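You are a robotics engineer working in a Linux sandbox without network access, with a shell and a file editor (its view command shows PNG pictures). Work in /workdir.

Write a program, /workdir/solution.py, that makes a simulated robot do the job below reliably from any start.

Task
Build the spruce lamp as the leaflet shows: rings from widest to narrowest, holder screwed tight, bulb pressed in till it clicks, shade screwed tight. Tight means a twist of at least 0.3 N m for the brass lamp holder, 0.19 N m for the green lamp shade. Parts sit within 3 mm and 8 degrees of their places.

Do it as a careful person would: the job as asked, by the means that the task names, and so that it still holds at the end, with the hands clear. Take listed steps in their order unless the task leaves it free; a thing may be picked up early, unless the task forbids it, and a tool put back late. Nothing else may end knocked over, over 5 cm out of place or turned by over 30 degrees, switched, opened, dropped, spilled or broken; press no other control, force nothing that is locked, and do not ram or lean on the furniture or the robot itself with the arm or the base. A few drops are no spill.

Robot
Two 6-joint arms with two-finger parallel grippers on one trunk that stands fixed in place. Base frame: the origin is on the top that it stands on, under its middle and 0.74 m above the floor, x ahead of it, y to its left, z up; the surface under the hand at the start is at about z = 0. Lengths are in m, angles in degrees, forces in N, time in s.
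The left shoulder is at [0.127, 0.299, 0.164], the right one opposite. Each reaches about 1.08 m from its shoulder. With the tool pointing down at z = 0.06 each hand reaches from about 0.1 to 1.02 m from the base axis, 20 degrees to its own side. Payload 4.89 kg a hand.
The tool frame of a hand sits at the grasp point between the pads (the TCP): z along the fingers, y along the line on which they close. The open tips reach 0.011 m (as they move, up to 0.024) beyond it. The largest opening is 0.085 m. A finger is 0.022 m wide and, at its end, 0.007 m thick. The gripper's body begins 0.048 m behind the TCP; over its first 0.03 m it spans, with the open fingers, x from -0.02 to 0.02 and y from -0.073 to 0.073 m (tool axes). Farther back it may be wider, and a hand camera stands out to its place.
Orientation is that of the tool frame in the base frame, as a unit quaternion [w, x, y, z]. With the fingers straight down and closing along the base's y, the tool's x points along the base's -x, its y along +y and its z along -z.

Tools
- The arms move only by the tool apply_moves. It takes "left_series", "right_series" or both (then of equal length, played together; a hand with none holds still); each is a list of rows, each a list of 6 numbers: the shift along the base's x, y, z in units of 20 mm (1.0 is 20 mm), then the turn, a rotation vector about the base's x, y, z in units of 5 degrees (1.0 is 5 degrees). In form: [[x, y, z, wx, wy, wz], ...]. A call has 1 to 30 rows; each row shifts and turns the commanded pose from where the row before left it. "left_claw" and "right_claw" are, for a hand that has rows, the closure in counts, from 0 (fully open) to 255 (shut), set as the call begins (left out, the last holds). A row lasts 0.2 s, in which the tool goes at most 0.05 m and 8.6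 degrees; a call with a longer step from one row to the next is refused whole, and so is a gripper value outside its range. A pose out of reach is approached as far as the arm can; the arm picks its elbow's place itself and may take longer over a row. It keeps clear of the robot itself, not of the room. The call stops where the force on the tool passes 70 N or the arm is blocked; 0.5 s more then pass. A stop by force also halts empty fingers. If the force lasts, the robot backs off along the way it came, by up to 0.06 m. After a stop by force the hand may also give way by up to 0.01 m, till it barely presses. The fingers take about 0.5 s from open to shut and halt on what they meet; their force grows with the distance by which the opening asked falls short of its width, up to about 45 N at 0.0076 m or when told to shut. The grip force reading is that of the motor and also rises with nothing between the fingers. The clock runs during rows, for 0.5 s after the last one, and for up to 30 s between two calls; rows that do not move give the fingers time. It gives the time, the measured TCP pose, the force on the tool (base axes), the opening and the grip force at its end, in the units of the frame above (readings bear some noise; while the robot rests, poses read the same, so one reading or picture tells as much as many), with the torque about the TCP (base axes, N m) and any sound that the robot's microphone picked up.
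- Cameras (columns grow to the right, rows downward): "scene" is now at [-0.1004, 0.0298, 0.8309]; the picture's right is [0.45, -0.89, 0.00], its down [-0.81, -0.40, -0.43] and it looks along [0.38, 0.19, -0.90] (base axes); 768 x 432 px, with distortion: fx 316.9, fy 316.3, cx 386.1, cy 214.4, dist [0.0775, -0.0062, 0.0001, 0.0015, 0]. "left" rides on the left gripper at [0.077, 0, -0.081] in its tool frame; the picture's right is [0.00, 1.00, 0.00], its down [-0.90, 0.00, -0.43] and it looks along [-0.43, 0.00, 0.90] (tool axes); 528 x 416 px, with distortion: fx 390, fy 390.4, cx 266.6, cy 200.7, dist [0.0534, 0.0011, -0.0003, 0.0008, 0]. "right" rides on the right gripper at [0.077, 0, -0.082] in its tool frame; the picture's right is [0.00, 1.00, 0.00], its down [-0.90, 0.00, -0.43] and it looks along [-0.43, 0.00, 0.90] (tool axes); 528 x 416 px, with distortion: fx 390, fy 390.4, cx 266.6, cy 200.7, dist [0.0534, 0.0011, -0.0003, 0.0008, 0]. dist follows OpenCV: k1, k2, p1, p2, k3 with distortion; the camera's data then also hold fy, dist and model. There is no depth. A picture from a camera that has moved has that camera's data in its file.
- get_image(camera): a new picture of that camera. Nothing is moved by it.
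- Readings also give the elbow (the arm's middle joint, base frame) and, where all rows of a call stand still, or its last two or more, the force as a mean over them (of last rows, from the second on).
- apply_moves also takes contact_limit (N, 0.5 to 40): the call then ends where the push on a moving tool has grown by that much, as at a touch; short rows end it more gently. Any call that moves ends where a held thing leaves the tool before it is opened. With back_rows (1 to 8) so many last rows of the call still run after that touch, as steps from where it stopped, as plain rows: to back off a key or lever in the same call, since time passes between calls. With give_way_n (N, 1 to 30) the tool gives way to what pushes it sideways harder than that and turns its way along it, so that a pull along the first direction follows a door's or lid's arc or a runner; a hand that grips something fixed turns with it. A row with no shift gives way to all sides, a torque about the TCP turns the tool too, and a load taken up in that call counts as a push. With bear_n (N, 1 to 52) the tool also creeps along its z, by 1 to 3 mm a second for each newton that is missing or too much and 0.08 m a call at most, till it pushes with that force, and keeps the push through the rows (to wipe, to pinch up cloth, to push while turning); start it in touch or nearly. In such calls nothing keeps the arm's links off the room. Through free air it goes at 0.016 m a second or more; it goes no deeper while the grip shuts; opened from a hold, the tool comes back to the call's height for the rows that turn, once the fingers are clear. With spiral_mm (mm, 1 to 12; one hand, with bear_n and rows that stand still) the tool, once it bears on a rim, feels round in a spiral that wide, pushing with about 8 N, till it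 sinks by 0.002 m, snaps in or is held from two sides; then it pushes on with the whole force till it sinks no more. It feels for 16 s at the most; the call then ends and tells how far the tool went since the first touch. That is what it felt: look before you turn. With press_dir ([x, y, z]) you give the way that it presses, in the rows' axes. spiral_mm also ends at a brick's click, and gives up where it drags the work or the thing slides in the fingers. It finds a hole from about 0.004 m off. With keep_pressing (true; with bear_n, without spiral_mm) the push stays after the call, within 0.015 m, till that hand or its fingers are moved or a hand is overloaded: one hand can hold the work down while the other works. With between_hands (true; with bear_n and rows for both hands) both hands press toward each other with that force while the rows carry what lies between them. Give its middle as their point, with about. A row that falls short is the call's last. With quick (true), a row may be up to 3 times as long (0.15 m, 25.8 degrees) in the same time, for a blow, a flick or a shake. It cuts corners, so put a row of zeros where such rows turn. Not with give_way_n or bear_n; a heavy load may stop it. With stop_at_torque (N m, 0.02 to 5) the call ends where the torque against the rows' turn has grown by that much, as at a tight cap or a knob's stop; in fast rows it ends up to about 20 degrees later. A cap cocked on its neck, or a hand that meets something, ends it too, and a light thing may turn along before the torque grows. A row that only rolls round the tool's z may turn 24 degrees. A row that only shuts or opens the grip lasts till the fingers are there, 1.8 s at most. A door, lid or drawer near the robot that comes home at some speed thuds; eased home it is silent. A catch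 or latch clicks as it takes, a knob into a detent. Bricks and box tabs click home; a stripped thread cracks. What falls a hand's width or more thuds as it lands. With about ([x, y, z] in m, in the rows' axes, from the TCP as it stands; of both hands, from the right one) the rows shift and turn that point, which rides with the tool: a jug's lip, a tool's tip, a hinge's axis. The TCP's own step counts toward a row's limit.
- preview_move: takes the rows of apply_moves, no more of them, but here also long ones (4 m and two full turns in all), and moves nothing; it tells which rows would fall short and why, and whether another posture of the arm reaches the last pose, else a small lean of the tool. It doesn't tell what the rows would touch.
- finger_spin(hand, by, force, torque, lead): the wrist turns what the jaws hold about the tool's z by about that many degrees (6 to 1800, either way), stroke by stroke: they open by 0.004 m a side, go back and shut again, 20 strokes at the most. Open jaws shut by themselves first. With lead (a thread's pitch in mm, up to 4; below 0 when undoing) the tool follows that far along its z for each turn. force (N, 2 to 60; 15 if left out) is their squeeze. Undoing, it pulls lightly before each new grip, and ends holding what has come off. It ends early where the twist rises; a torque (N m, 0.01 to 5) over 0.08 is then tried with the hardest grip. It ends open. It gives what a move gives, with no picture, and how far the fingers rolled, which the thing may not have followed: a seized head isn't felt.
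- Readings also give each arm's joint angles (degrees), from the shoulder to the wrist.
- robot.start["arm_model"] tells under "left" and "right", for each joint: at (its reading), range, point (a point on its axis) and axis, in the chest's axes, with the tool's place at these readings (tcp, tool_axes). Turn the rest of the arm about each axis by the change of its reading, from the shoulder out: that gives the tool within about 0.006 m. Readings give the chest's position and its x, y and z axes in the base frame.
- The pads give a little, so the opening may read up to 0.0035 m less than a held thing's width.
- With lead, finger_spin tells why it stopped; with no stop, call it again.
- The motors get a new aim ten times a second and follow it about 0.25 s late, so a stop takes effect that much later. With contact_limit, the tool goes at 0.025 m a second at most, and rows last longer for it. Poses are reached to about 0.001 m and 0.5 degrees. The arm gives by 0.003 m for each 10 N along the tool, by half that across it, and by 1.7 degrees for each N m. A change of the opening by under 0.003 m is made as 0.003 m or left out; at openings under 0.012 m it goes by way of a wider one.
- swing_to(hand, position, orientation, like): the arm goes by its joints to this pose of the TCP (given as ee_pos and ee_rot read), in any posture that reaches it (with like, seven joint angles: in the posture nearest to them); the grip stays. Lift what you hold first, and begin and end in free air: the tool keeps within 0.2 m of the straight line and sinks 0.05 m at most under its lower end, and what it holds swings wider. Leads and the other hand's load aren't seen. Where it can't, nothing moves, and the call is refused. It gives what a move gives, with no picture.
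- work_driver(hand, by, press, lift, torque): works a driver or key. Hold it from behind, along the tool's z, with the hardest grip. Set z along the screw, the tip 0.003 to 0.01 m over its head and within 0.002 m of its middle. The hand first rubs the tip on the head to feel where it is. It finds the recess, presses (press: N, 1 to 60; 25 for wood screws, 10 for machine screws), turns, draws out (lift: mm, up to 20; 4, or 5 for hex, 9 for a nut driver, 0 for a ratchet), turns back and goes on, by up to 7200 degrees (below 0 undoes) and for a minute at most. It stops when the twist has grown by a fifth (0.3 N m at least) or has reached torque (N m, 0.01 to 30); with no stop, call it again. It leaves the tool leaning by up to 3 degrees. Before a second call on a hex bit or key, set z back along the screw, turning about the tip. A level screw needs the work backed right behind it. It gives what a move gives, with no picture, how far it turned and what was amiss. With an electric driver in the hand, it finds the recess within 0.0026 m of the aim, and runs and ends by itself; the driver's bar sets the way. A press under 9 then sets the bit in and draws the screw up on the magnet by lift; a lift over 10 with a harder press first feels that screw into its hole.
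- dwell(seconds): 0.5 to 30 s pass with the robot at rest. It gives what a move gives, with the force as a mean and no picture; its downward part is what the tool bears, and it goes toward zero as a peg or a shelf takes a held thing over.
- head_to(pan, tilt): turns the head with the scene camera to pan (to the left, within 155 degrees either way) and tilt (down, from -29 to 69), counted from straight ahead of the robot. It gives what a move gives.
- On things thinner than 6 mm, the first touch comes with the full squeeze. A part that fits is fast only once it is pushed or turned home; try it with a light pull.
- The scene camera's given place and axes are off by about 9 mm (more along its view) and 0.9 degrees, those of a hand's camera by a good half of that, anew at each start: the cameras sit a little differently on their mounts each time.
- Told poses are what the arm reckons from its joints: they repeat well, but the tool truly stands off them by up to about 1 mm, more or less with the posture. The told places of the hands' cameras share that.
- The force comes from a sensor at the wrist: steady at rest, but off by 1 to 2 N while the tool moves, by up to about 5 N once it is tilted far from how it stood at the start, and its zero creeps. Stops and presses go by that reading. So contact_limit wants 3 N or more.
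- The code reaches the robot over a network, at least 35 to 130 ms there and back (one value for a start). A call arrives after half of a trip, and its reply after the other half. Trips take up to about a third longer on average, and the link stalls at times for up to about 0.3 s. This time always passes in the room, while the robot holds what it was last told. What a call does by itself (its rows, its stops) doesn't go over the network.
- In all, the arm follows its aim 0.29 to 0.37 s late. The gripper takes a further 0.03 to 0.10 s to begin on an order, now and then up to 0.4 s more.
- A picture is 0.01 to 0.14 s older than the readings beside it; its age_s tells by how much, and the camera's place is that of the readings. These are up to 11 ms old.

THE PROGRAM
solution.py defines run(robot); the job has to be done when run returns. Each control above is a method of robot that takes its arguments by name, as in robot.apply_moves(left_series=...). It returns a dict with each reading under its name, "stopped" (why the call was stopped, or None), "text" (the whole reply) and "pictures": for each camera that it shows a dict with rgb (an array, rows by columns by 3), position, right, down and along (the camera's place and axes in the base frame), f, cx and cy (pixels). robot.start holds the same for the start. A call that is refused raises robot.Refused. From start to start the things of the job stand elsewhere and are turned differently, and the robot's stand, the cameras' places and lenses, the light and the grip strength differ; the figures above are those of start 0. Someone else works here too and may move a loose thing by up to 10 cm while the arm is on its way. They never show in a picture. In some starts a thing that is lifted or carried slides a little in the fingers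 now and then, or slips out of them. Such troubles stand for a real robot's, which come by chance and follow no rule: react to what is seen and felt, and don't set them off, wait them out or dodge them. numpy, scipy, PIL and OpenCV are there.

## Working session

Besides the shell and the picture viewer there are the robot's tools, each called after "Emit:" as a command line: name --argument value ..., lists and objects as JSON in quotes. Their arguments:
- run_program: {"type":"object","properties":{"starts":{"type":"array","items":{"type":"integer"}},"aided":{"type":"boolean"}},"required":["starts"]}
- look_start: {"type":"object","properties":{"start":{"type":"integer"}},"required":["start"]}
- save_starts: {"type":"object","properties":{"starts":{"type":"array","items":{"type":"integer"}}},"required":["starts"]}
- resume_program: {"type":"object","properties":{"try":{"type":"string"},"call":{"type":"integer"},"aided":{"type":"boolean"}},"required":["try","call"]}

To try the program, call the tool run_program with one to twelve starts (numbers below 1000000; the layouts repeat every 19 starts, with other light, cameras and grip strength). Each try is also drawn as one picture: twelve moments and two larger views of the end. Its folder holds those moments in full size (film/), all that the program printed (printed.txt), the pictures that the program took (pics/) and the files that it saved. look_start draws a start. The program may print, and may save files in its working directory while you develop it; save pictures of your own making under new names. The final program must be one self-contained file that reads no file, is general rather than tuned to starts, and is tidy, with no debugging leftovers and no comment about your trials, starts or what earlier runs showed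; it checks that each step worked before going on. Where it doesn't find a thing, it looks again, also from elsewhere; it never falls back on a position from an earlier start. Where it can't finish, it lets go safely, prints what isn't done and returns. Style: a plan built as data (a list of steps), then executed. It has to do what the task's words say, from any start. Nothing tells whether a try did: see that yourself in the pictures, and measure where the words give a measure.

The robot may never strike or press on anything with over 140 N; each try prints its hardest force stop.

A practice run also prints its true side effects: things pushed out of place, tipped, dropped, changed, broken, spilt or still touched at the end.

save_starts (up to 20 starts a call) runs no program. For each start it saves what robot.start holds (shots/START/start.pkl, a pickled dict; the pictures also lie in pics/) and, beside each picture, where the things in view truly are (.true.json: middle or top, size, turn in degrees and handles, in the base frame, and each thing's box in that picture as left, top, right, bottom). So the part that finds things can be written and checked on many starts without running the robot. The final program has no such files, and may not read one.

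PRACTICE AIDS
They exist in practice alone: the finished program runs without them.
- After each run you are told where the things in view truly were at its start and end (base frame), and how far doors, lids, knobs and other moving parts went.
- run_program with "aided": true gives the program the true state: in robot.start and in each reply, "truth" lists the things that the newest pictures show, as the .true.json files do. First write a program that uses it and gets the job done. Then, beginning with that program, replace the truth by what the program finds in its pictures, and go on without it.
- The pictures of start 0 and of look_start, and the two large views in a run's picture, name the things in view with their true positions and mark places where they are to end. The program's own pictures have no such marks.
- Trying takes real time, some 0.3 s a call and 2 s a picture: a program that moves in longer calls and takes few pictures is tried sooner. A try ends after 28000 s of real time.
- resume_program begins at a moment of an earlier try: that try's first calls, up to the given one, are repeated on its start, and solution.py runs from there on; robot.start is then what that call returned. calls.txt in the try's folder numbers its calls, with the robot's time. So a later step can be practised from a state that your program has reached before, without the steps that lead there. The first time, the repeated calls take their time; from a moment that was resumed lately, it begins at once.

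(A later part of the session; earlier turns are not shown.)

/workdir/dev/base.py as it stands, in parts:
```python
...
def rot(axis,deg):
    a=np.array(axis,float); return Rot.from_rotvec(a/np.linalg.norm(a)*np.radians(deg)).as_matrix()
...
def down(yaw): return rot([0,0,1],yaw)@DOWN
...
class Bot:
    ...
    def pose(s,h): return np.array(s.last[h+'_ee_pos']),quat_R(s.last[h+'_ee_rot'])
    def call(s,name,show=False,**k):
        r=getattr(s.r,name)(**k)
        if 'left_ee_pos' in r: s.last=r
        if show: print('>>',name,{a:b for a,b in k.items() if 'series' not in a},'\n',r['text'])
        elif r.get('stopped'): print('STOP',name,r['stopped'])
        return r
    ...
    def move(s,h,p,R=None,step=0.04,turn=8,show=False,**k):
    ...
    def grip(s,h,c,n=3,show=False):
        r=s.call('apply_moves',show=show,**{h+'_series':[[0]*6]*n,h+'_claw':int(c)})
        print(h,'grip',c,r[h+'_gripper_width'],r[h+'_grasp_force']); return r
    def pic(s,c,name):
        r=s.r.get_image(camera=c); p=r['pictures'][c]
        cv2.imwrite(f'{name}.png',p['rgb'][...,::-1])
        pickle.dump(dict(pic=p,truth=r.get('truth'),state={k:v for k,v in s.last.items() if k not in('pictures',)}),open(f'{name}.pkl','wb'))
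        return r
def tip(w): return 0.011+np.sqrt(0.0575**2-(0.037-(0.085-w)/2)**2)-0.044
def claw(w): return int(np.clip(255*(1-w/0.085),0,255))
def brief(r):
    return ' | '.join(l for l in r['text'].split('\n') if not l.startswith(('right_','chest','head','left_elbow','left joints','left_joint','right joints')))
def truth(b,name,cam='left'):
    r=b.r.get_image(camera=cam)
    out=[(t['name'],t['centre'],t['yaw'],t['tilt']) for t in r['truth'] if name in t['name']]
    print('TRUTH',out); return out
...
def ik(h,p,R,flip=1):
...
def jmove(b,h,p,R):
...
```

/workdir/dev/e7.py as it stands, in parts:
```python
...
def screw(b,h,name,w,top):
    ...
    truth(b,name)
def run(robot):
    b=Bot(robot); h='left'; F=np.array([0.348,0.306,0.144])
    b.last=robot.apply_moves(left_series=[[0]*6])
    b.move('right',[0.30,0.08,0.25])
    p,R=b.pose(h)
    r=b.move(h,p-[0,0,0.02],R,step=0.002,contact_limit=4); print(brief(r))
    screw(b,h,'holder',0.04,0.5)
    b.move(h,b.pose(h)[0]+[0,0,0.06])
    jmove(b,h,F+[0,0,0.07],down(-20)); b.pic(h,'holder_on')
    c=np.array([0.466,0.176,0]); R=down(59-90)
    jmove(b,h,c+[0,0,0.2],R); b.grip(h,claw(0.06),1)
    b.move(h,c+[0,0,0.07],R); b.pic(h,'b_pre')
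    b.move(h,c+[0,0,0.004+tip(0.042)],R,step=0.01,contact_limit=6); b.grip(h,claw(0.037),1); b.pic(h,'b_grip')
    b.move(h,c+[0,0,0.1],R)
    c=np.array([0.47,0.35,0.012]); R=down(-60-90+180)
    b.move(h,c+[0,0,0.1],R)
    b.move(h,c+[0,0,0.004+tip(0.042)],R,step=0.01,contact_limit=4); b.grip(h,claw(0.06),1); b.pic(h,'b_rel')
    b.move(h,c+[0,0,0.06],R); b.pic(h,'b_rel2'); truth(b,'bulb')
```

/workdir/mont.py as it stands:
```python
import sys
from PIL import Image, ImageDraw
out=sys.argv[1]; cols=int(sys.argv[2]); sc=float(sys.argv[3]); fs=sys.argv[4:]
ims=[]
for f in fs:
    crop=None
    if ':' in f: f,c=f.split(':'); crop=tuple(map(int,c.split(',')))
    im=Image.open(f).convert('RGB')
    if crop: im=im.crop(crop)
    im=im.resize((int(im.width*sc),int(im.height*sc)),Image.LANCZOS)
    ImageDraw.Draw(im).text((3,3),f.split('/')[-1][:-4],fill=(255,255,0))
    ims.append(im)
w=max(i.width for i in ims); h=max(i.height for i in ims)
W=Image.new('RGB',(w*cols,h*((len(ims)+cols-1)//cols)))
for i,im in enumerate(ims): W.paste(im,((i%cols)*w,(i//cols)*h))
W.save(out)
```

```bash
cd /workdir/runs/008_start14; sed 's/left_//g; s/the commanded pose now.*//' printed.txt | cut -c1-330 | head -50; tail -1 calls.txt; python3 ../../mont.py /workdir/m.png 3 1 holder_on.png b_pre.png b_grip.png b_rel.png b_rel2.png
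```

```text
right -> [0.2995 0.0804 0.25  ] err [-0.5  0.4  0. ] 0.0 [32.9, -3.2, 0.0, 130.4, 160.0, 49.8, -44.7] F [0.8, 1.3, 1.4]
STOP apply_moves stopped in row 9 (left hand): the force on the tool changed by as much as was asked; 
left -> [0.3479 0.3057 0.1596] err [-0.6 -0.4  6.7] 0.0 [-4.0, -25.8, 0.0, 137.5, 111.7, 90.0, -43.6] F [-1.0, -0.5, -2.5]
clock: 134.4 | ee_pos: [0.3479, 0.3057, 0.1596] | ee_rot: [0.0, 0.339, 0.941, 0.0] | force: [-1.0, -0.5, -2.5] | ft_torque: [-0.02, -0.05, 0.03] | gripper_width: 0.0402 | grasp_force: 49.4 | stopped in row 9 (left hand): the force on the tool changed by as much as was asked; 
121.30000000000001 clock: 136.9 | ee_pos: [0.3482, 0.3053, 0.1594] | ee_rot: [-0.002, 0.986, 0.164, -0.001] | force: [-3.4, 0.9, 0.4] | ft_torque: [0.0, 0.03, 0.07] | gripper_width: 0.0402 | grasp_force: 50.0
TRUTH [('brass lamp holder', [0.349, 0.306, 0.148], -38.0, 0)]
left grip 98 0.0526 0.1
clock: 138.1 | ee_pos: [0.3485, 0.3062, 0.1593] | ee_rot: [-0.002, 0.987, 0.163, -0.001] | force: [0.1, 0.2, 0.1] | mean force: [-0.66, 0.33, 0.18] | ft_torque: [-0.02, 0.02, 0.01] | gripper_width: 0.0526 | grasp_force: 0.1
left grip 255 0.0402 49.6
clock: 143.6 | ee_pos: [0.348, 0.3058, 0.1592] | ee_rot: [-0.002, 0.995, -0.099, 0.0] | force: [0.1, 0.0, 0.2] | mean force: [-0.1, 0.02, 0.37] | ft_torque: [0.01, 0.02, 0.01] | gripper_width: 0.0402 | grasp_force: 49.6
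451.00000000000006 clock: 150.1 | ee_pos: [0.3486, 0.3061, 0.1581] | ee_rot: [-0.002, 0.986, 0.166, 0.001] | force: [-1.0, 0.1, 3.7] | ft_torque: [-0.07, 0.0, 0.07] | gripper_width: 0.0402 | grasp_force: 49.4
TRUTH [('brass lamp holder', [0.348, 0.306, 0.146], -8.0, 0)]
left grip 98 0.0526 0.0
clock: 151.3 | ee_pos: [0.3485, 0.3062, 0.157] | ee_rot: [-0.002, 0.986, 0.164, 0.001] | force: [-0.4, 0.4, 0.1] | mean force: [-0.47, 0.36, 0.89] | ft_torque: [-0.06, -0.06, 0.04] | gripper_width: 0.0526 | grasp_force: 0.0
left grip 255 0.0402 50.3
clock: 156.2 | ee_pos: [0.3485, 0.3061, 0.1578] | ee_rot: [-0.003, 0.995, -0.097, 0.001] | force: [-1.1, 1.0, 2.4] | mean force: [-0.74, 0.37, 1.46] | ft_torque: [0.01, 0.08, 0.02] | gripper_width: 0.0402 | grasp_force: 50.3
781.1000000000001 clock: 161.5 | ee_pos: [0.3487, 0.3062, 0.1562] | ee_rot: [-0.003, 0.987, 0.163, 0.0] | force: [-0.6, -0.6, 3.2] | ft_torque: [0.09, 0.06, 0.07] | gripper_width: 0.0402 | grasp_force: 50.0
TRUTH [('brass lamp holder', [0.348, 0.306, 0.145], 23.0, 0)]
left grip 98 0.0526 0.0
clock: 162.7 | ee_pos: [0.3487, 0.3062, 0.1553] | ee_rot: [-0.003, 0.987, 0.163, 0.0] | force: [0.0, 0.0, 0.3] | mean force: [-0.12, -0.03, 0.64] | ft_torque: [-0.01, 0.01, 0.05] | gripper_width: 0.0526 | grasp_force: 0.0
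left grip 255 0.0402 49.5
clock: 168.2 | ee_pos: [0.3484, 0.3058, 0.1558] | ee_rot: [-0.002, 0.995, -0.098, 0.0] | force: [-2.1, 1.5, 0.1] | mean force: [-1.59, 1.0, 0.09] | ft_torque: [0.0, 0.07, 0.02] | gripper_width: 0.0402 | grasp_force: 49.5
STOP apply_moves stopped in row 18 (left hand): the torque grew by the amount asked; the commanded pose is now the measured one
1067.4 clock: 174.2 | ee_pos: [0.3486, 0.306, 0.1548] | ee_rot: [-0.002, 0.855, 0.519, 0.001] | force: [0.4, 0.2, -0.4] | ft_torque: [0.01, 0.03, -0.13] | gripper_width: 0.0402 | grasp_force: 49.0 | stopped in row 18 (left hand): the torque grew by the amount asked; the commanded pose is now the measured one
TRUTH [('brass lamp holder', [0.348, 0.306, 0.144], 96.0, 0)]
-122.6 [0.02, 0.09, 0.17] [1.1, -0.6, -0.1] []
-124.5 [0.01, 0.04, 0.21] [0.5, -0.5, 0.0] []
-126.5 [-0.02, 0.1, 0.24] [0.7, -0.4, -0.5] []
-128.6 [-0.01, -0.08, 0.2] [-0.9, 0.1, 0.0] []
-130.5 [-0.06, 0.02, 0.27] [0.1, -0.2, 0.1] []
-132.7 [-0.05, 0.02, 0.3] [-0.2, -0.3, 0.1] []
-134.5 [-0.01, 0.05, 0.28] [0.2, -0.4, -0.3] []
-136.7 [0.06, 0.06, 0.29] [0.5, -0.5, -0.2] []
-138.2 [-0.07, -0.02, 0.34] [0.0, 0.2, -0.4] []
-140.4 [-0.08, 0.06, 0.27] [0.7, 0.3, -0.2] []
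-142.9 [0.02, -0.06, 0.19] [-0.1, -0.4, -0.1] []
-144.9 [-0.06, -0.06, 0.04] [-0.3, 0.2, -0.2] []
-146.9 [0.04, 0.02, 0.0] [0.2, -0.2, 0.1] []
-148.5 [-0.02, -0.01, 0.32] [0.2, 0.1, -0.2] []
-150.5 [-0.02, -0.06, 0.37] [-0.1, -0.1, 0.1] []
-152.5 [0.01, 0.05, 0.4] [0.7, -0.6, -0.2] []
-154.4 [-0.01, 0.02, 0.43] [0.7, -0.5, 0.0] []
-156.3 [-0.02, -0.03, 0.43] [0.1, -0.6, 0.0] []
-158.1 [0.0, -0.07, 0.47] [0.0, -0.5, -0.3] []
-160.3 [-0.07, -0.01, 0.51] [0.1, -0.4, 0.2] []
TRUTH [('brass lamp holder', [0.348, 0.306, 0.144], 69.0, 0)]
left grip 90 0.055 0.1
clock: 194.1 | ee_pos: [0.3489, 0.306, 0.1546] | ee_rot: [0.0, 0.98, 0.201, 0.001] | force: [-0.2, 0.1, 0.0] | mean force: [-0.12, 0.22, 0.02] | ft_torque: [-0.04, -0.01, 0.02] | gripper_width: 0.055 | grasp_force: 0.1
TRUTH [('brass lamp holder', [0.348, 0.306, 0.144], 69.0, 0)]
left -> [0.3484 0.3062 0.2146] err [-0.5  0.2  0. ] 0.1 [-4.1, -28.8, 0.0, 130.6, 102.0, 90.0, -160.9] F [-0.1, 0.0, 0.0]
139 220.5 s get_image
```

View /workdir/m.png

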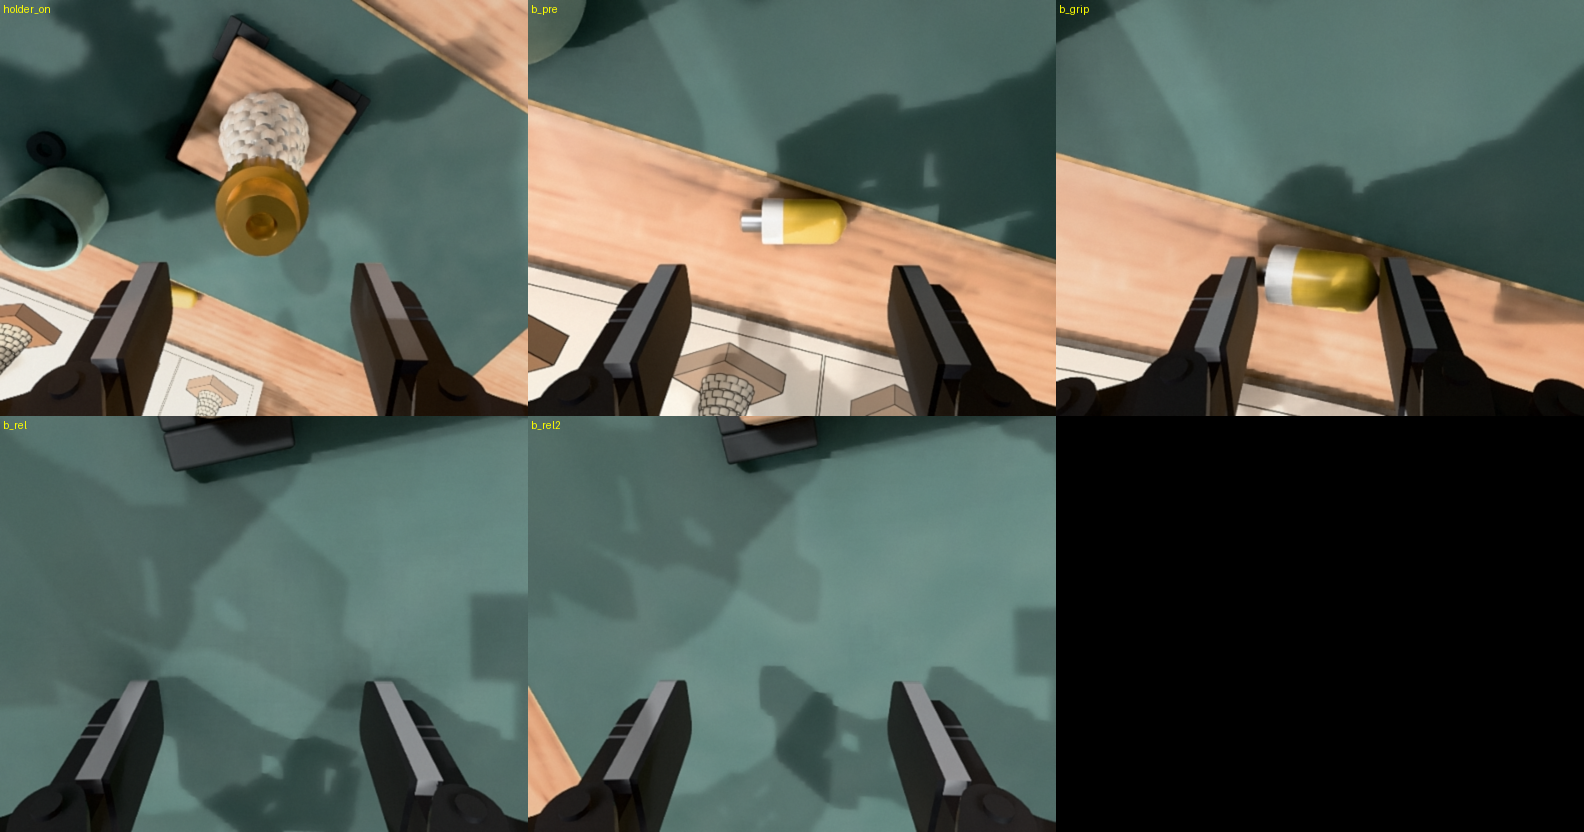

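```bash
cd /workdir; python3 - <<'E'
s=open('dev/e7.py').read()
s=s[:s.index('def run')]+'''
def run(robot):
    b=Bot(robot); h='left'; F=np.array([0.348,0.306,0.158])
    b.last=robot.apply_moves(left_series=[[0]*6])
    c=np.array([0.464,0.173,0]); R=down(-121); a=np.array([np.cos(np.radians(59)),np.sin(np.radians(59)),0]); o=np.cross(a,Z)
    c=c+0.003*a
    b.move(h,b.pose(h)[0]+[0,0,0.12])
    jmove(b,h,c+[0,0,0.2],R); b.grip(h,claw(0.034),1)
    b.move(h,c+[0,0,0.07],R); b.pic(h,'b_pre')
    b.move(h,c+0.003*o+[0,0,0.014+tip(0.034)],R,step=0.01,contact_limit=6)
    b.move(h,c+0.013*o+[0,0,0.014+tip(0.034)],R,step=0.004); b.pic(h,'b_sweep')
    b.move(h,c+0.013*o+[0,0,0.002+tip(0.018)],R,step=0.005,contact_limit=6)
    b.grip(h,255,1); b.pic(h,'b_grip')
    b.move(h,c+[0,0,0.25],R); truth(b,'bulb')
    R=down(35)@rot([0,1,0],90); plug=np.array([-0.024,0,tip(0.018)-0.007])
    jmove(b,h,F+[0,0,0.08]-R@plug,R); b.pic(h,'b_over'); t=truth(b,'bulb')
    d=F-t[0][1]; d[2]=0; print('corr',d)
    b.move(h,b.pose(h)[0]+d+[0,0,-0.075],R); b.pic(h,'b_near'); b.pic('right','b_side'); truth(b,'bulb')
    r=b.move(h,b.pose(h)[0]+[0,0,-0.016],R,step=0.002,contact_limit=4); print(brief(r)); truth(b,'bulb'); b.pic(h,'b_touch')
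    for k in range(12):
        r=b.call('apply_moves',left_series=[[0,0,-0.05,0,0,0]]); print(brief(r))
        if 'click' in r['text'] or r['left_force'][2]>45: print(r['text'],r.keys()); break
    truth(b,'bulb'); b.pic(h,'b_in'); b.pic('right','b_side2')
    b.grip(h,claw(0.04),1)
    b.move(h,b.pose(h)[0]+[0,0,0.06],R); truth(b,'bulb')
    R=down(-20)
    jmove(b,h,F+[0,0,0.08],R); b.pic(h,'b_done')
    b.move('right',[0.30,-0.1,0.3])
    c=np.array([0.349,0.152,0]); R=down(40)
    jmove(b,h,c+[0,0,0.24],R); b.grip(h,0,1)
    b.move(h,c+[0,0,0.11],R); b.pic(h,'s_pre')
    b.move(h,c+[0,0,0.062],R,step=0.01,contact_limit=6); b.grip(h,claw(0.051),1); b.pic(h,'s_grip')
    b.move(h,c+[0,0,0.27],R); R=down(-20)
    jmove(b,h,F*[1,1,0]+[0,0,0.27],R); b.pic(h,'s_over'); t=truth(b,'shade')
    b.move(h,F+[0,0,0.056],R); b.pic(h,'s_near')
    b.move('right',[0.30,0.08,0.25]); b.pic('right','s_side')
    r=b.move(h,F+[0,0,0.03],R,step=0.002,contact_limit=4); print(brief(r)); truth(b,'shade')
    screw(b,h,'shade',0.056,0.33)
    b.move(h,b.pose(h)[0]+[0,0,0.08]); b.pic(h,'s_done'); b.pic('right','s_side2')
'''
open('dev/e8.py','w').write(s)
E
cat dev/base.py dev/e8.py > solution.py
```

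```text
(no output)
```

Emit:
resume_program --try "008_start14" --call 139 --aided true

```text
start 14: the program ran to its end; ended at 339 s after 93 calls; force stops 0; side effects: none; picture: runs/009_start14/film.png
truly, at the start (base frame, m): porcelain scale ring middle [0.364, 0.44, 0.02], turned -105.0 degrees; porcelain scale ring middle [0.152, 0.235, 0.02], turned -34.0 degrees; porcelain scale ring middle [0.586, 0.483, 0.02], turned -132.0 degrees; porcelain scale ring middle [0.587, 0.324, 0.02], turned -136.0 degrees; porcelain scale ring middle [0.449, 0.397, 0.02], turned -86.0 degrees; porcelain scale ring middle [0.629, 0.408, 0.02], turned 55.0 degrees; brass lamp holder middle [0.534, 0.272, 0.026], turned 83.0 degrees; yellow push-in bulb middle [0.466, 0.176, 0.009], turned 149.0 degrees; green lamp shade middle [0.349, 0.152, 0.042], turned 11.0 degrees; lamp foot middle [0.348, 0.306, 0.078], turned -139.0 degrees; lamp leaflet middle [0.501, 0.004, 0.133], turned -140.0 degrees; lamp work board middle [0.368, 0.283, 0.01], turned -139.0 degrees
truly, at the end (base frame, m): porcelain scale ring middle [0.348, 0.306, 0.042], turned -124.0 degrees; porcelain scale ring middle [0.348, 0.307, 0.058], turned -28.0 degrees; porcelain scale ring middle [0.348, 0.306, 0.074], turned -156.0 degrees; porcelain scale ring middle [0.348, 0.307, 0.09], turned -163.0 degrees; porcelain scale ring middle [0.348, 0.307, 0.106], turned -105.0 degrees; porcelain scale ring middle [0.348, 0.306, 0.122], turned 36.0 degrees; brass lamp holder middle [0.348, 0.306, 0.144], turned 68.0 degrees; yellow push-in bulb middle [0.348, 0.306, 0.17], turned -8.0 degrees; green lamp shade middle [0.348, 0.306, 0.174], turned -44.0 degrees; lamp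 foot middle [0.348, 0.306, 0.078], turned -139.0 degrees; lamp work board middle [0.368, 0.283, 0.01], turned -139.0 degrees; lamp leaflet middle [0.501, 0.004, 0.133], turned -140.0 degrees
ft_ee_pos: [0.3473, 0.3061, 0.1976] | left_ee_rot: [-0.003, 0.995, -0.098, 0.003] | left_force: [-0.6, -1.0, -0.3] | left_mean force: [-0.39, -1.02, -0.39] | left_ft_torque: [0.03, -0.02, 0.03] | left_gripper_width: 0.0562 | left_grasp_force: 50.1
471.70000000000005 clock: 318.1 | left_ee_pos: [0.3474, 0.306, 0.1947] | left_ee_rot: [-0.005, 0.987, 0.161, 0.002] | left_force: [-0.9, -0.3, 2.4] | left_ft_torque: [0.05, 0.02, 0.07] | left_gripper_width: 0.0562 | left_grasp_force: 50.2
TRUTH [('green lamp shade', [0.348, 0.306, 0.176], -161.0, 0)]
left grip 50 0.0686 0.1
clock: 319.4 | left_ee_pos: [0.3473, 0.3062, 0.1937] | left_ee_rot: [-0.005, 0.987, 0.161, 0.002] | left_force: [-0.2, -0.3, -0.5] | left_mean force: [-0.31, -0.24, 0.11] | left_ft_torque: [0.04, -0.02, 0.03] | left_gripper_width: 0.0686 | left_grasp_force: 0.1
left grip 255 0.0562 49.8
clock: 324.8 | left_ee_pos: [0.3475, 0.3064, 0.1939] | left_ee_rot: [0.0, 0.995, -0.098, 0.002] | left_force: [0.3, 0.5, -0.6] | left_mean force: [0.16, 0.4, -0.26] | left_ft_torque: [-0.07, 0.06, 0.02] | left_gripper_width: 0.0562 | left_grasp_force: 49.8
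STOP apply_moves stopped in row 14 (left hand): the torque grew by the amount asked; the commanded pose is now the measured one
701.5 clock: 329.3 | left_ee_pos: [0.3479, 0.3061, 0.1919] | left_ee_rot: [-0.003, 0.508, 0.861, -0.001] | left_force: [0.0, 0.0, 0.4] | left_ft_torque: [0.03, -0.01, -0.15] | left_gripper_width: 0.0562 | left_grasp_force: 49.0 | stopped in row 14 (left hand): the torque grew by the amount asked; the commanded pose is now the measured one
TRUTH [('green lamp shade', [0.348, 0.306, 0.174], -31.0, 0)]
-66.1 [0.04, 0.04, 0.24] [0.3, -0.4, -0.4] []
-68.1 [-0.07, 0.01, 0.23] [0.0, 0.2, -0.3] []
-70.0 [0.05, -0.07, 0.25] [-0.6, -0.9, -0.3] []
-72.0 [0.02, 0.0, 0.32] [-0.1, -0.5, -0.2] []
-74.2 [0.0, 0.01, 0.31] [0.1, -0.5, -0.3] []
-75.9 [0.02, 0.0, 0.33] [-0.1, -0.8, -0.3] []
-78.0 [-0.01, -0.01, 0.35] [0.0, -0.4, -0.4] []
TRUTH [('green lamp shade', [0.348, 0.306, 0.174], -44.0, 0)]
left grip 41 0.0718 0.0
clock: 337.3 | left_ee_pos: [0.3479, 0.306, 0.1918] | left_ee_rot: [-0.002, 0.606, 0.795, 0.0] | left_force: [0.0, 0.2, -0.4] | left_mean force: [0.13, 0.18, -0.46] | left_ft_torque: [-0.02, 0.0, 0.05] | left_gripper_width: 0.0718 | left_grasp_force: 0.0
TRUTH [('green lamp shade', [0.348, 0.306, 0.174], -44.0, 0)]
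left -> [0.3471 0.3059 0.2721] err [-0.8 -0.1  0.3] 0.1 [-3.9, -30.0, 0.0, 122.6, 92.5, 90.1, -78.5] F [-0.2, -0.4, -0.9]
```

```bash
cd /workdir/runs/009_start14; sed 's/left_//g; s/the commanded pose now.*//; s/ee_rot[^|]*|//' printed.txt | cut -c1-260 | head -72; tail -1 calls.txt; python3 ../../mont.py /workdir/m.png 4 0.75 b_sweep.png b_grip.png b_over.png b_near.png b_side.png b_in.png b_done.png s_pre.png s_grip.png s_near.png s_side.png s_side2.png
```

```text
left -> [0.4695 0.3496 0.1917] err [-0.3 -0.1  0.4] 0.1 [-9.2, -9.5, 0.0, 121.9, 112.6, 89.7, 20.6] F [-0.2, 0.1, -1.0]
jmove [ -9.2  -9.5 121.9 112.6  89.7  20.6] [  15.   -1.  113.  112.   90. -106.]
left -> [0.4651 0.1758 0.2001] err [-0.4  0.2  0.1] 0.3 [14.7, -1.3, 0.0, 113.3, 112.0, 90.2, -106.3] F [0.0, 0.2, -0.3]
left grip 153 0.0339 0.1
left -> [0.4659 0.1759 0.07  ] err [0.4 0.3 0. ] 0.5 [14.4, 9.6, 0.0, 124.0, 133.5, 89.7, -106.6] F [-0.3, -0.2, -0.3]
left -> [0.4681 0.1738 0.0375] err [-0.  -0.2  0.2] 0.3 [14.9, 13.9, 0.0, 125.4, 139.2, 90.2, -106.2] F [0.0, 0.1, -0.1]
left -> [0.4767 0.1693 0.0367] err [ 0.   0.4 -0.6] 0.1 [15.1, 15.1, 0.0, 123.9, 138.9, 90.2, -105.9] F [-0.4, 0.2, -0.3]
STOP apply_moves stopped in row 3 (left hand): the force on the tool changed by as much as was asked; 
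left -> [0.4766 0.1686 0.0296] err [-0.1 -0.3  3.2] 0.3 [15.2, 16.0, 0.0, 124.1, 140.0, 90.2, -105.8] F [-0.1, -0.1, 0.5]
left grip 255 0.0175 50.1
left -> [0.4648 0.1758 0.2495] err [-0.7  0.2 -0.5] 0.3 [14.5, -3.6, 0.0, 107.8, 104.2, 89.7, -106.5] F [0.0, -0.4, -0.5]
TRUTH [('yellow push-in bulb', [0.464, 0.173, 0.228], 149.0, 91)]
jmove [  14.5   -3.6  107.8  104.2   89.7 -106.5] [-19.  20. 101.  31.  74.   0.]
left -> [0.3627 0.3161 0.2623] err [0.5 0.1 0.3] 0.4 [-19.6, 20.3, 0.0, 100.6, 30.6, 74.3, -0.2] F [0.4, 1.9, -0.4]
TRUTH [('yellow push-in bulb', [0.345, 0.304, 0.259], -5.0, 0)]
corr [0.003 0.002 0.   ]
left -> [0.3654 0.3184 0.1868] err [-0.3  0.3 -0.5] 0.4 [-19.4, 26.7, 0.0, 104.1, 41.0, 74.7, 0.2] F [0.4, 1.8, 0.0]
TRUTH [('yellow push-in bulb', [0.348, 0.306, 0.184], -5.0, 0)]
STOP apply_moves stopped in row 8 (left hand): the force on the tool changed by as much as was asked; 
left -> [0.3655 0.3182 0.1744] err [ 0.1 -0.2  3.6] 0.3 [-19.7, 27.8, 0.0, 104.8, 42.7, 74.4, 0.1] F [0.7, 1.3, 1.5]
clock: 253.0 | ee_pos: [0.3655, 0.3182, 0.1744] |  force: [0.7, 1.3, 1.5] | ft_torque: [-0.06, -0.02, 0.11] | gripper_width: 0.0175 | grasp_force: 49.8 | stopped in row 8 (left hand): the force on the tool changed by as much as was asked; 
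TRUTH [('yellow push-in bulb', [0.348, 0.306, 0.171], -5.0, 0)]
clock: 254.2 | ee_pos: [0.3654, 0.3182, 0.1743] |  force: [0.8, 1.7, 4.2] | ft_torque: [-0.11, 0.03, 0.14] | gripper_width: 0.0175 | grasp_force: 50.4
clock: 255.1 | ee_pos: [0.3653, 0.3182, 0.1742] |  force: [1.0, 1.7, 8.0] | ft_torque: [-0.15, 0.08, 0.15] | gripper_width: 0.0175 | grasp_force: 49.6
clock: 256.0 | ee_pos: [0.3652, 0.3181, 0.1741] |  force: [1.2, 1.7, 11.8] | ft_torque: [-0.18, 0.15, 0.13] | gripper_width: 0.0175 | grasp_force: 50.3
clock: 256.9 | ee_pos: [0.365, 0.3181, 0.1739] |  force: [1.7, 2.1, 15.7] | ft_torque: [-0.23, 0.2, 0.18] | gripper_width: 0.0175 | grasp_force: 49.8
clock: 257.8 | ee_pos: [0.3654, 0.3181, 0.1735] |  force: [2.4, 2.0, 19.4] | ft_torque: [-0.27, 0.24, 0.18] | gripper_width: 0.0175 | grasp_force: 49.6
clock: 258.8 | ee_pos: [0.3655, 0.3182, 0.1728] |  force: [2.8, 2.0, 21.4] | ft_torque: [-0.21, 0.17, 0.2] | gripper_width: 0.0175 | grasp_force: 49.6 | heard: snap
clock: 259.7 | ee_pos: [0.3654, 0.3182, 0.1729] |  force: [2.3, 2.3, 24.5] | ft_torque: [-0.24, 0.13, 0.22] | gripper_width: 0.0175 | grasp_force: 50.0
clock: 260.6 | ee_pos: [0.3654, 0.3182, 0.1728] |  force: [2.6, 2.2, 28.1] | ft_torque: [-0.28, 0.18, 0.22] | gripper_width: 0.0175 | grasp_force: 49.3
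clock: 261.5 | ee_pos: [0.3653, 0.3182, 0.1726] |  force: [3.3, 2.4, 31.5] | ft_torque: [-0.36, 0.27, 0.22] | gripper_width: 0.0175 | grasp_force: 50.1
clock: 262.4 | ee_pos: [0.3653, 0.3182, 0.1725] |  force: [3.1, 2.2, 31.4] | ft_torque: [-0.35, 0.27, 0.19] | gripper_width: 0.0175 | grasp_force: 49.9
clock: 263.4 | ee_pos: [0.3653, 0.3181, 0.1722] |  force: [3.3, 2.5, 34.4] | ft_torque: [-0.45, 0.39, 0.25] | gripper_width: 0.0175 | grasp_force: 49.8
clock: 264.3 | ee_pos: [0.3652, 0.3181, 0.1715] |  force: [3.7, 2.4, 36.9] | ft_torque: [-0.51, 0.47, 0.23] | gripper_width: 0.0175 | grasp_force: 49.9
TRUTH [('yellow push-in bulb', [0.348, 0.306, 0.17], -7.0, 0)]
left grip 135 0.0402 0.2
left -> [0.3649 0.318  0.2225] err [-0.3 -0.1 -9. ] 2.0 [-19.5, 22.6, 0.0, 102.7, 37.2, 74.6, 0.6] F [-0.3, 2.1, 0.4]
TRUTH [('yellow push-in bulb', [0.348, 0.306, 0.17], -7.0, 0)]
jmove [-19.5  22.6 102.7  37.2  74.6   0.6] [ -4. -29. 127.  98.  90. -24.]
left -> [0.3482 0.3053 0.2377] err [ 0.2 -0.7 -0.3] 0.4 [-3.7, -29.5, 0.0, 127.5, 98.3, 90.2, -23.6] F [-0.1, -0.2, -0.6]
right -> [ 0.2999 -0.0997  0.2996] err [-0.1  0.3 -0.4] 0.4 [0.1, -35.7, 0.0, 133.7, 98.1, 39.8, -89.7] F [0.7, 1.1, 2.1]
jmove [ -3.8 -29.5 127.5  98.3  90.2 -23.6] [ 23. -15. 119. 104.  90.  63.]
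left -> [0.3488 0.1522 0.2405] err [-0.2  0.2  0.5] 0.4 [22.9, -15.3, 0.0, 118.9, 103.9, 90.0, 62.9] F [0.6, 0.5, -0.4]
left grip 0 0.0846 0.2
left -> [0.349  0.1523 0.11  ] err [0.  0.3 0. ] 0.2 [22.9, -5.9, 0.0, 132.7, 126.9, 90.0, 62.8] F [-0.5, -0.2, -0.5]
left -> [0.3489 0.1519 0.0618] err [-0.1 -0.1 -0.2] 0.1 [23.0, 0.2, 0.0, 136.4, 136.6, 90.0, 62.9] F [0.2, 0.2, -0.2]
left grip 102 0.0562 20.6
left -> [0.3489 0.1517 0.2692] err [-0.1 -0.3 -0.8] 0.2 [23.0, -15.8, 0.0, 114.8, 98.9, 90.0, 63.0] F [0.2, 0.0, -1.0]
jmove [ 23.  -15.8 114.8  98.9  90.   63. ] [ -4. -30. 123.  93.  90. -24.]
left -> [0.3486 0.3062 0.2692] err [ 0.6  0.2 -0.8] 0.2 [-4.1, -29.9, 0.0, 123.0, 93.1, 90.0, -24.0] F [0.0, -0.5, -0.9]
TRUTH [('green lamp shade', [0.349, 0.306, 0.249], -49.0, 0)]
left -> [0.3478 0.3063 0.2142] err [-0.2  0.3  0.2] 0.2 [-4.1, -28.9, 0.0, 130.7, 101.8, 90.0, -24.0] F [-0.4, 0.0, -0.4]
right -> [0.2995 0.08   0.2496] err [-0.5  0.  -0.4] 0.2 [32.9, -3.3, 0.0, 130.3, 159.5, 50.0, -44.9] F [0.6, 0.5, 1.7]
STOP apply_moves stopped in row 10 (left hand): the force on the tool changed by as much as was asked; 
left -> [0.3472 0.3061 0.1995] err [-0.8  0.1 11.5] 0.1 [-4.1, -28.3, 0.0, 132.6, 104.3, 90.0, -23.9] F [-0.2, -1.0, 0.3]
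clock: 301.7 | ee_pos: [0.3472, 0.3061, 0.1995] |  force: [-0.2, -1.0, 0.3] | ft_torque: [0.04, 0.0, 0.04] | gripper_width: 0.0562 | grasp_force: 21.1 | stopped in row 10 (left hand): the force on the tool changed by as much as was asked; 
TRUTH [('green lamp shade', [0.348, 0.306, 0.179], -49.0, 0)]
141.6 clock: 304.9 | ee_pos: [0.3479, 0.3062, 0.1984] |  force: [2.3, -1.6, 2.4] | ft_torque: [-0.1, -0.02, 0.08] | gripper_width: 0.0562 | grasp_force: 20.6
TRUTH [('green lamp shade', [0.348, 0.306, 0.178], 169.0, 0)]
left grip 50 0.069 0.1
clock: 306.6 | ee_pos: [0.348, 0.3061, 0.1983] |  force: [-0.1, 0.2, -0.2] | mean force: [0.15, 0.02, -0.26] | ft_torque: [-0.05, -0.01, 0.05] | gripper_width: 0.069 | grasp_force: 0.1
left grip 255 0.0562 50.1
clock: 312.0 | ee_pos: [0.3473, 0.3061, 0.1976] |  force: [-0.6, -1.0, -0.3] | mean force: [-0.39, -1.02, -0.39] | ft_torque: [0.03, -0.02, 0.03] | gripper_width: 0.0562 | grasp_force: 50.1
471.70000000000005 clock: 318.1 | ee_pos: [0.3474, 0.306, 0.1947] |  force: [-0.9, -0.3, 2.4] | ft_torque: [0.05, 0.02, 0.07] | gripper_width: 0.0562 | grasp_force: 50.2
TRUTH [('green lamp shade', [0.348, 0.306, 0.176], -161.0, 0)]
left grip 50 0.0686 0.1
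clock: 319.4 | ee_pos: [0.3473, 0.3062, 0.1937] |  force: [-0.2, -0.3, -0.5] | mean force: [-0.31, -0.24, 0.11] | ft_torque: [0.04, -0.02, 0.03] | gripper_width: 0.0686 | grasp_force: 0.1
left grip 255 0.0562 49.8
clock: 324.8 | ee_pos: [0.3475, 0.3064, 0.1939] |  force: [0.3, 0.5, -0.6] | mean force: [0.16, 0.4, -0.26] | ft_torque: [-0.07, 0.06, 0.02] | gripper_width: 0.0562 | grasp_force: 49.8
STOP apply_moves stopped in row 14 (left hand): the torque grew by the amount asked; the commanded pose is now the measured one
701.5 clock: 329.3 | ee_pos: [0.3479, 0.3061, 0.1919] |  force: [0.0, 0.0, 0.4] | ft_torque: [0.03, -0.01, -0.15] | gripper_width: 0.0562 | grasp_force: 49.0 | stopped in row 14 (left hand): the torque grew by the amount asked; the commanded pose is now the me
TRUTH [('green lamp shade', [0.348, 0.306, 0.174], -31.0, 0)]
232 338.7 s get_image
```

View /workdir/m.png

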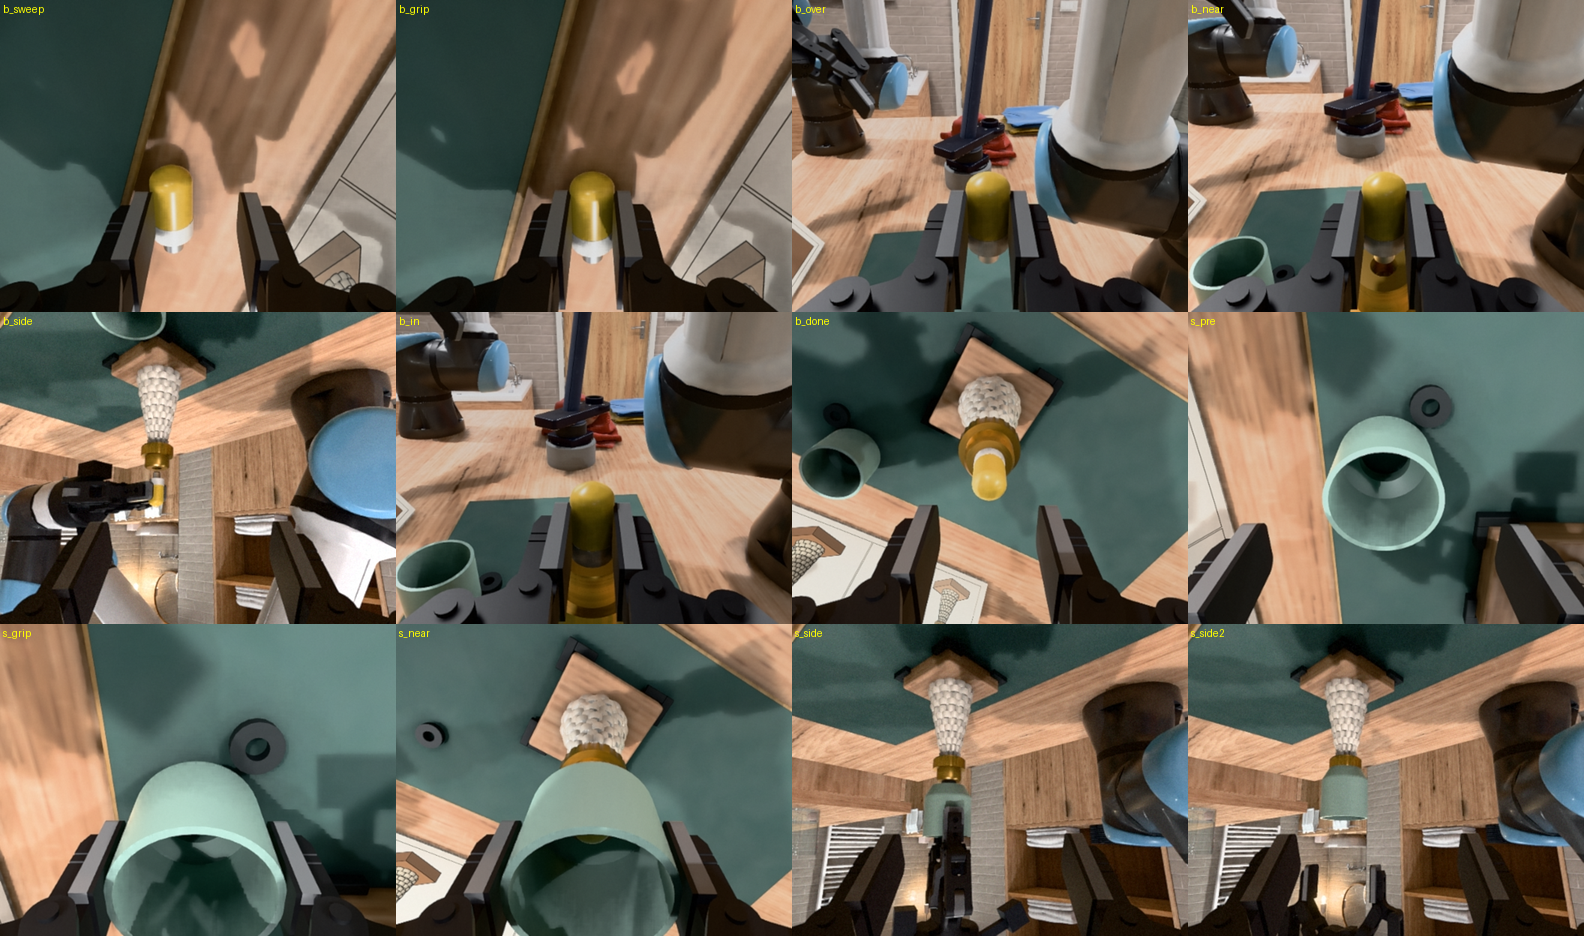

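```bash
cd /workdir
python3 - <<'E'
import pickle,numpy as np
for s in range(19):
    d=pickle.load(open(f'shots/{s}/start.pkl','rb'))
    m=d['arm_model']; p=d['pictures']
    print(s,m['left']['point'][0],m['right']['point'][0],m['left']['range'][1],[ (round(p[c]['f']),round(p[c]['cx']),round(p[c]['cy']),round(p[c]['dist'][0],3),p[c]['rgb'].shape[:2]) for c in p], np.round(np.array(p['left']['position'])-d['left_ee_pos'],4))
E
python3 mont.py m.png 5 0.6 $(for s in 1 2 3 4 6 7 8 10 12 13 14 15 16 17 18; do cp shots/$s/pics/000_left.png /tmp/s$s.png; echo /tmp/s$s.png; done)
```

```text
0 [0.06, 0.42, 0.0] [0.06, -0.42, 0.0] [-95.0, 112.0] [(317, 386, 214, np.float64(0.078), (432, 768)), (390, 267, 201, np.float64(0.053), (416, 528)), (390, 267, 201, np.float64(0.053), (416, 528))] [-0.0779 -0.0001  0.0807]
1 [0.06, 0.42, 0.0] [0.06, -0.42, 0.0] [-95.0, 112.0] [(355, 386, 214, np.float64(0.078), (432, 768)), (390, 267, 201, np.float64(0.053), (416, 528)), (390, 267, 201, np.float64(0.053), (416, 528))] [-0.0775 -0.0003  0.0809]
2 [0.06, 0.42, 0.0] [0.06, -0.42, 0.0] [-95.0, 112.0] [(327, 386, 214, np.float64(0.078), (432, 768)), (390, 267, 201, np.float64(0.053), (416, 528)), (390, 267, 201, np.float64(0.053), (416, 528))] [-0.0776 -0.0002  0.0807]
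3 [0.06, 0.42, 0.0] [0.06, -0.42, 0.0] [-95.0, 112.0] [(255, 386, 214, np.float64(0.078), (432, 768)), (390, 267, 201, np.float64(0.053), (416, 528)), (390, 267, 201, np.float64(0.053), (416, 528))] [-0.078   0.0001  0.0805]
4 [0.06, 0.42, 0.0] [0.06, -0.42, 0.0] [-95.0, 112.0] [(312, 386, 214, np.float64(0.078), (432, 768)), (390, 267, 201, np.float64(0.053), (416, 528)), (390, 267, 201, np.float64(0.053), (416, 528))] [-0.0778 -0.0002  0.0804]
5 [0.06, 0.42, 0.0] [0.06, -0.42, 0.0] [-95.0, 112.0] [(343, 386, 214, np.float64(0.078), (432, 768)), (390, 267, 201, np.float64(0.053), (416, 528)), (390, 267, 201, np.float64(0.053), (416, 528))] [-0.078  -0.0002  0.0805]
6 [0.06, 0.42, 0.0] [0.06, -0.42, 0.0] [-95.0, 112.0] [(349, 386, 214, np.float64(0.078), (432, 768)), (390, 267, 201, np.float64(0.053), (416, 528)), (390, 267, 201, np.float64(0.053), (416, 528))] [-0.0778 -0.0001  0.0806]
7 [0.06, 0.42, 0.0] [0.06, -0.42, 0.0] [-95.0, 112.0] [(337, 386, 214, np.float64(0.078), (432, 768)), (390, 267, 201, np.float64(0.053), (416, 528)), (390, 267, 201, np.float64(0.053), (416, 528))] [-0.0777  0.0003  0.0803]
8 [0.06, 0.42, 0.0] [0.06, -0.42, 0.0] [-95.0, 112.0] [(296, 386, 214, np.float64(0.078), (432, 768)), (390, 267, 201, np.float64(0.053), (416, 528)), (390, 267, 201, np.float64(0.053), (416, 528))] [-0.0778  0.      0.0804]
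9 [0.06, 0.42, 0.0] [0.06, -0.42, 0.0] [-95.0, 112.0] [(326, 386, 214, np.float64(0.078), (432, 768)), (390, 267, 201, np.float64(0.053), (416, 528)), (390, 267, 201, np.float64(0.053), (416, 528))] [-0.0777 -0.0004  0.0806]
10 [0.06, 0.42, 0.0] [0.06, -0.42, 0.0] [-95.0, 112.0] [(267, 386, 214, np.float64(0.078), (432, 768)), (390, 267, 201, np.float64(0.053), (416, 528)), (390, 267, 201, np.float64(0.053), (416, 528))] [-0.0778 -0.0003  0.0803]
11 [0.06, 0.42, 0.0] [0.06, -0.42, 0.0] [-95.0, 112.0] [(352, 386, 214, np.float64(0.078), (432, 768)), (390, 267, 201, np.float64(0.053), (416, 528)), (390, 267, 201, np.float64(0.053), (416, 528))] [-0.0778  0.0002  0.0807]
12 [0.06, 0.42, 0.0] [0.06, -0.42, 0.0] [-95.0, 112.0] [(306, 386, 214, np.float64(0.078), (432, 768)), (390, 267, 201, np.float64(0.053), (416, 528)), (390, 267, 201, np.float64(0.053), (416, 528))] [-0.0778 -0.0005  0.0803]
13 [0.06, 0.42, 0.0] [0.06, -0.42, 0.0] [-95.0, 112.0] [(291, 386, 214, np.float64(0.078), (432, 768)), (390, 267, 201, np.float64(0.053), (416, 528)), (390, 267, 201, np.float64(0.053), (416, 528))] [-0.0777 -0.0001  0.0806]
14 [0.06, 0.42, 0.0] [0.06, -0.42, 0.0] [-95.0, 112.0] [(286, 386, 214, np.float64(0.078), (432, 768)), (390, 267, 201, np.float64(0.053), (416, 528)), (390, 267, 201, np.float64(0.053), (416, 528))] [-0.0776 -0.0001  0.0806]
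15 [0.06, 0.42, 0.0] [0.06, -0.42, 0.0] [-95.0, 112.0] [(272, 386, 214, np.float64(0.078), (432, 768)), (390, 267, 201, np.float64(0.053), (416, 528)), (390, 267, 201, np.float64(0.053), (416, 528))] [-0.0781  0.      0.0806]
16 [0.06, 0.42, 0.0] [0.06, -0.42, 0.0] [-95.0, 112.0] [(333, 386, 214, np.float64(0.078), (432, 768)), (390, 267, 201, np.float64(0.053), (416, 528)), (390, 267, 201, np.float64(0.053), (416, 528))] [-0.078  -0.0002  0.0805]
17 [0.06, 0.42, 0.0] [0.06, -0.42, 0.0] [-95.0, 112.0] [(312, 386, 214, np.float64(0.078), (432, 768)), (390, 267, 201, np.float64(0.053), (416, 528)), (390, 267, 201, np.float64(0.053), (416, 528))] [-0.0779 -0.0002  0.0805]
18 [0.06, 0.42, 0.0] [0.06, -0.42, 0.0] [-95.0, 112.0] [(291, 386, 214, np.float64(0.078), (432, 768)), (390, 267, 201, np.float64(0.053), (416, 528)), (390, 267, 201, np.float64(0.053), (416, 528))] [-0.0781 -0.0001  0.0804]
```

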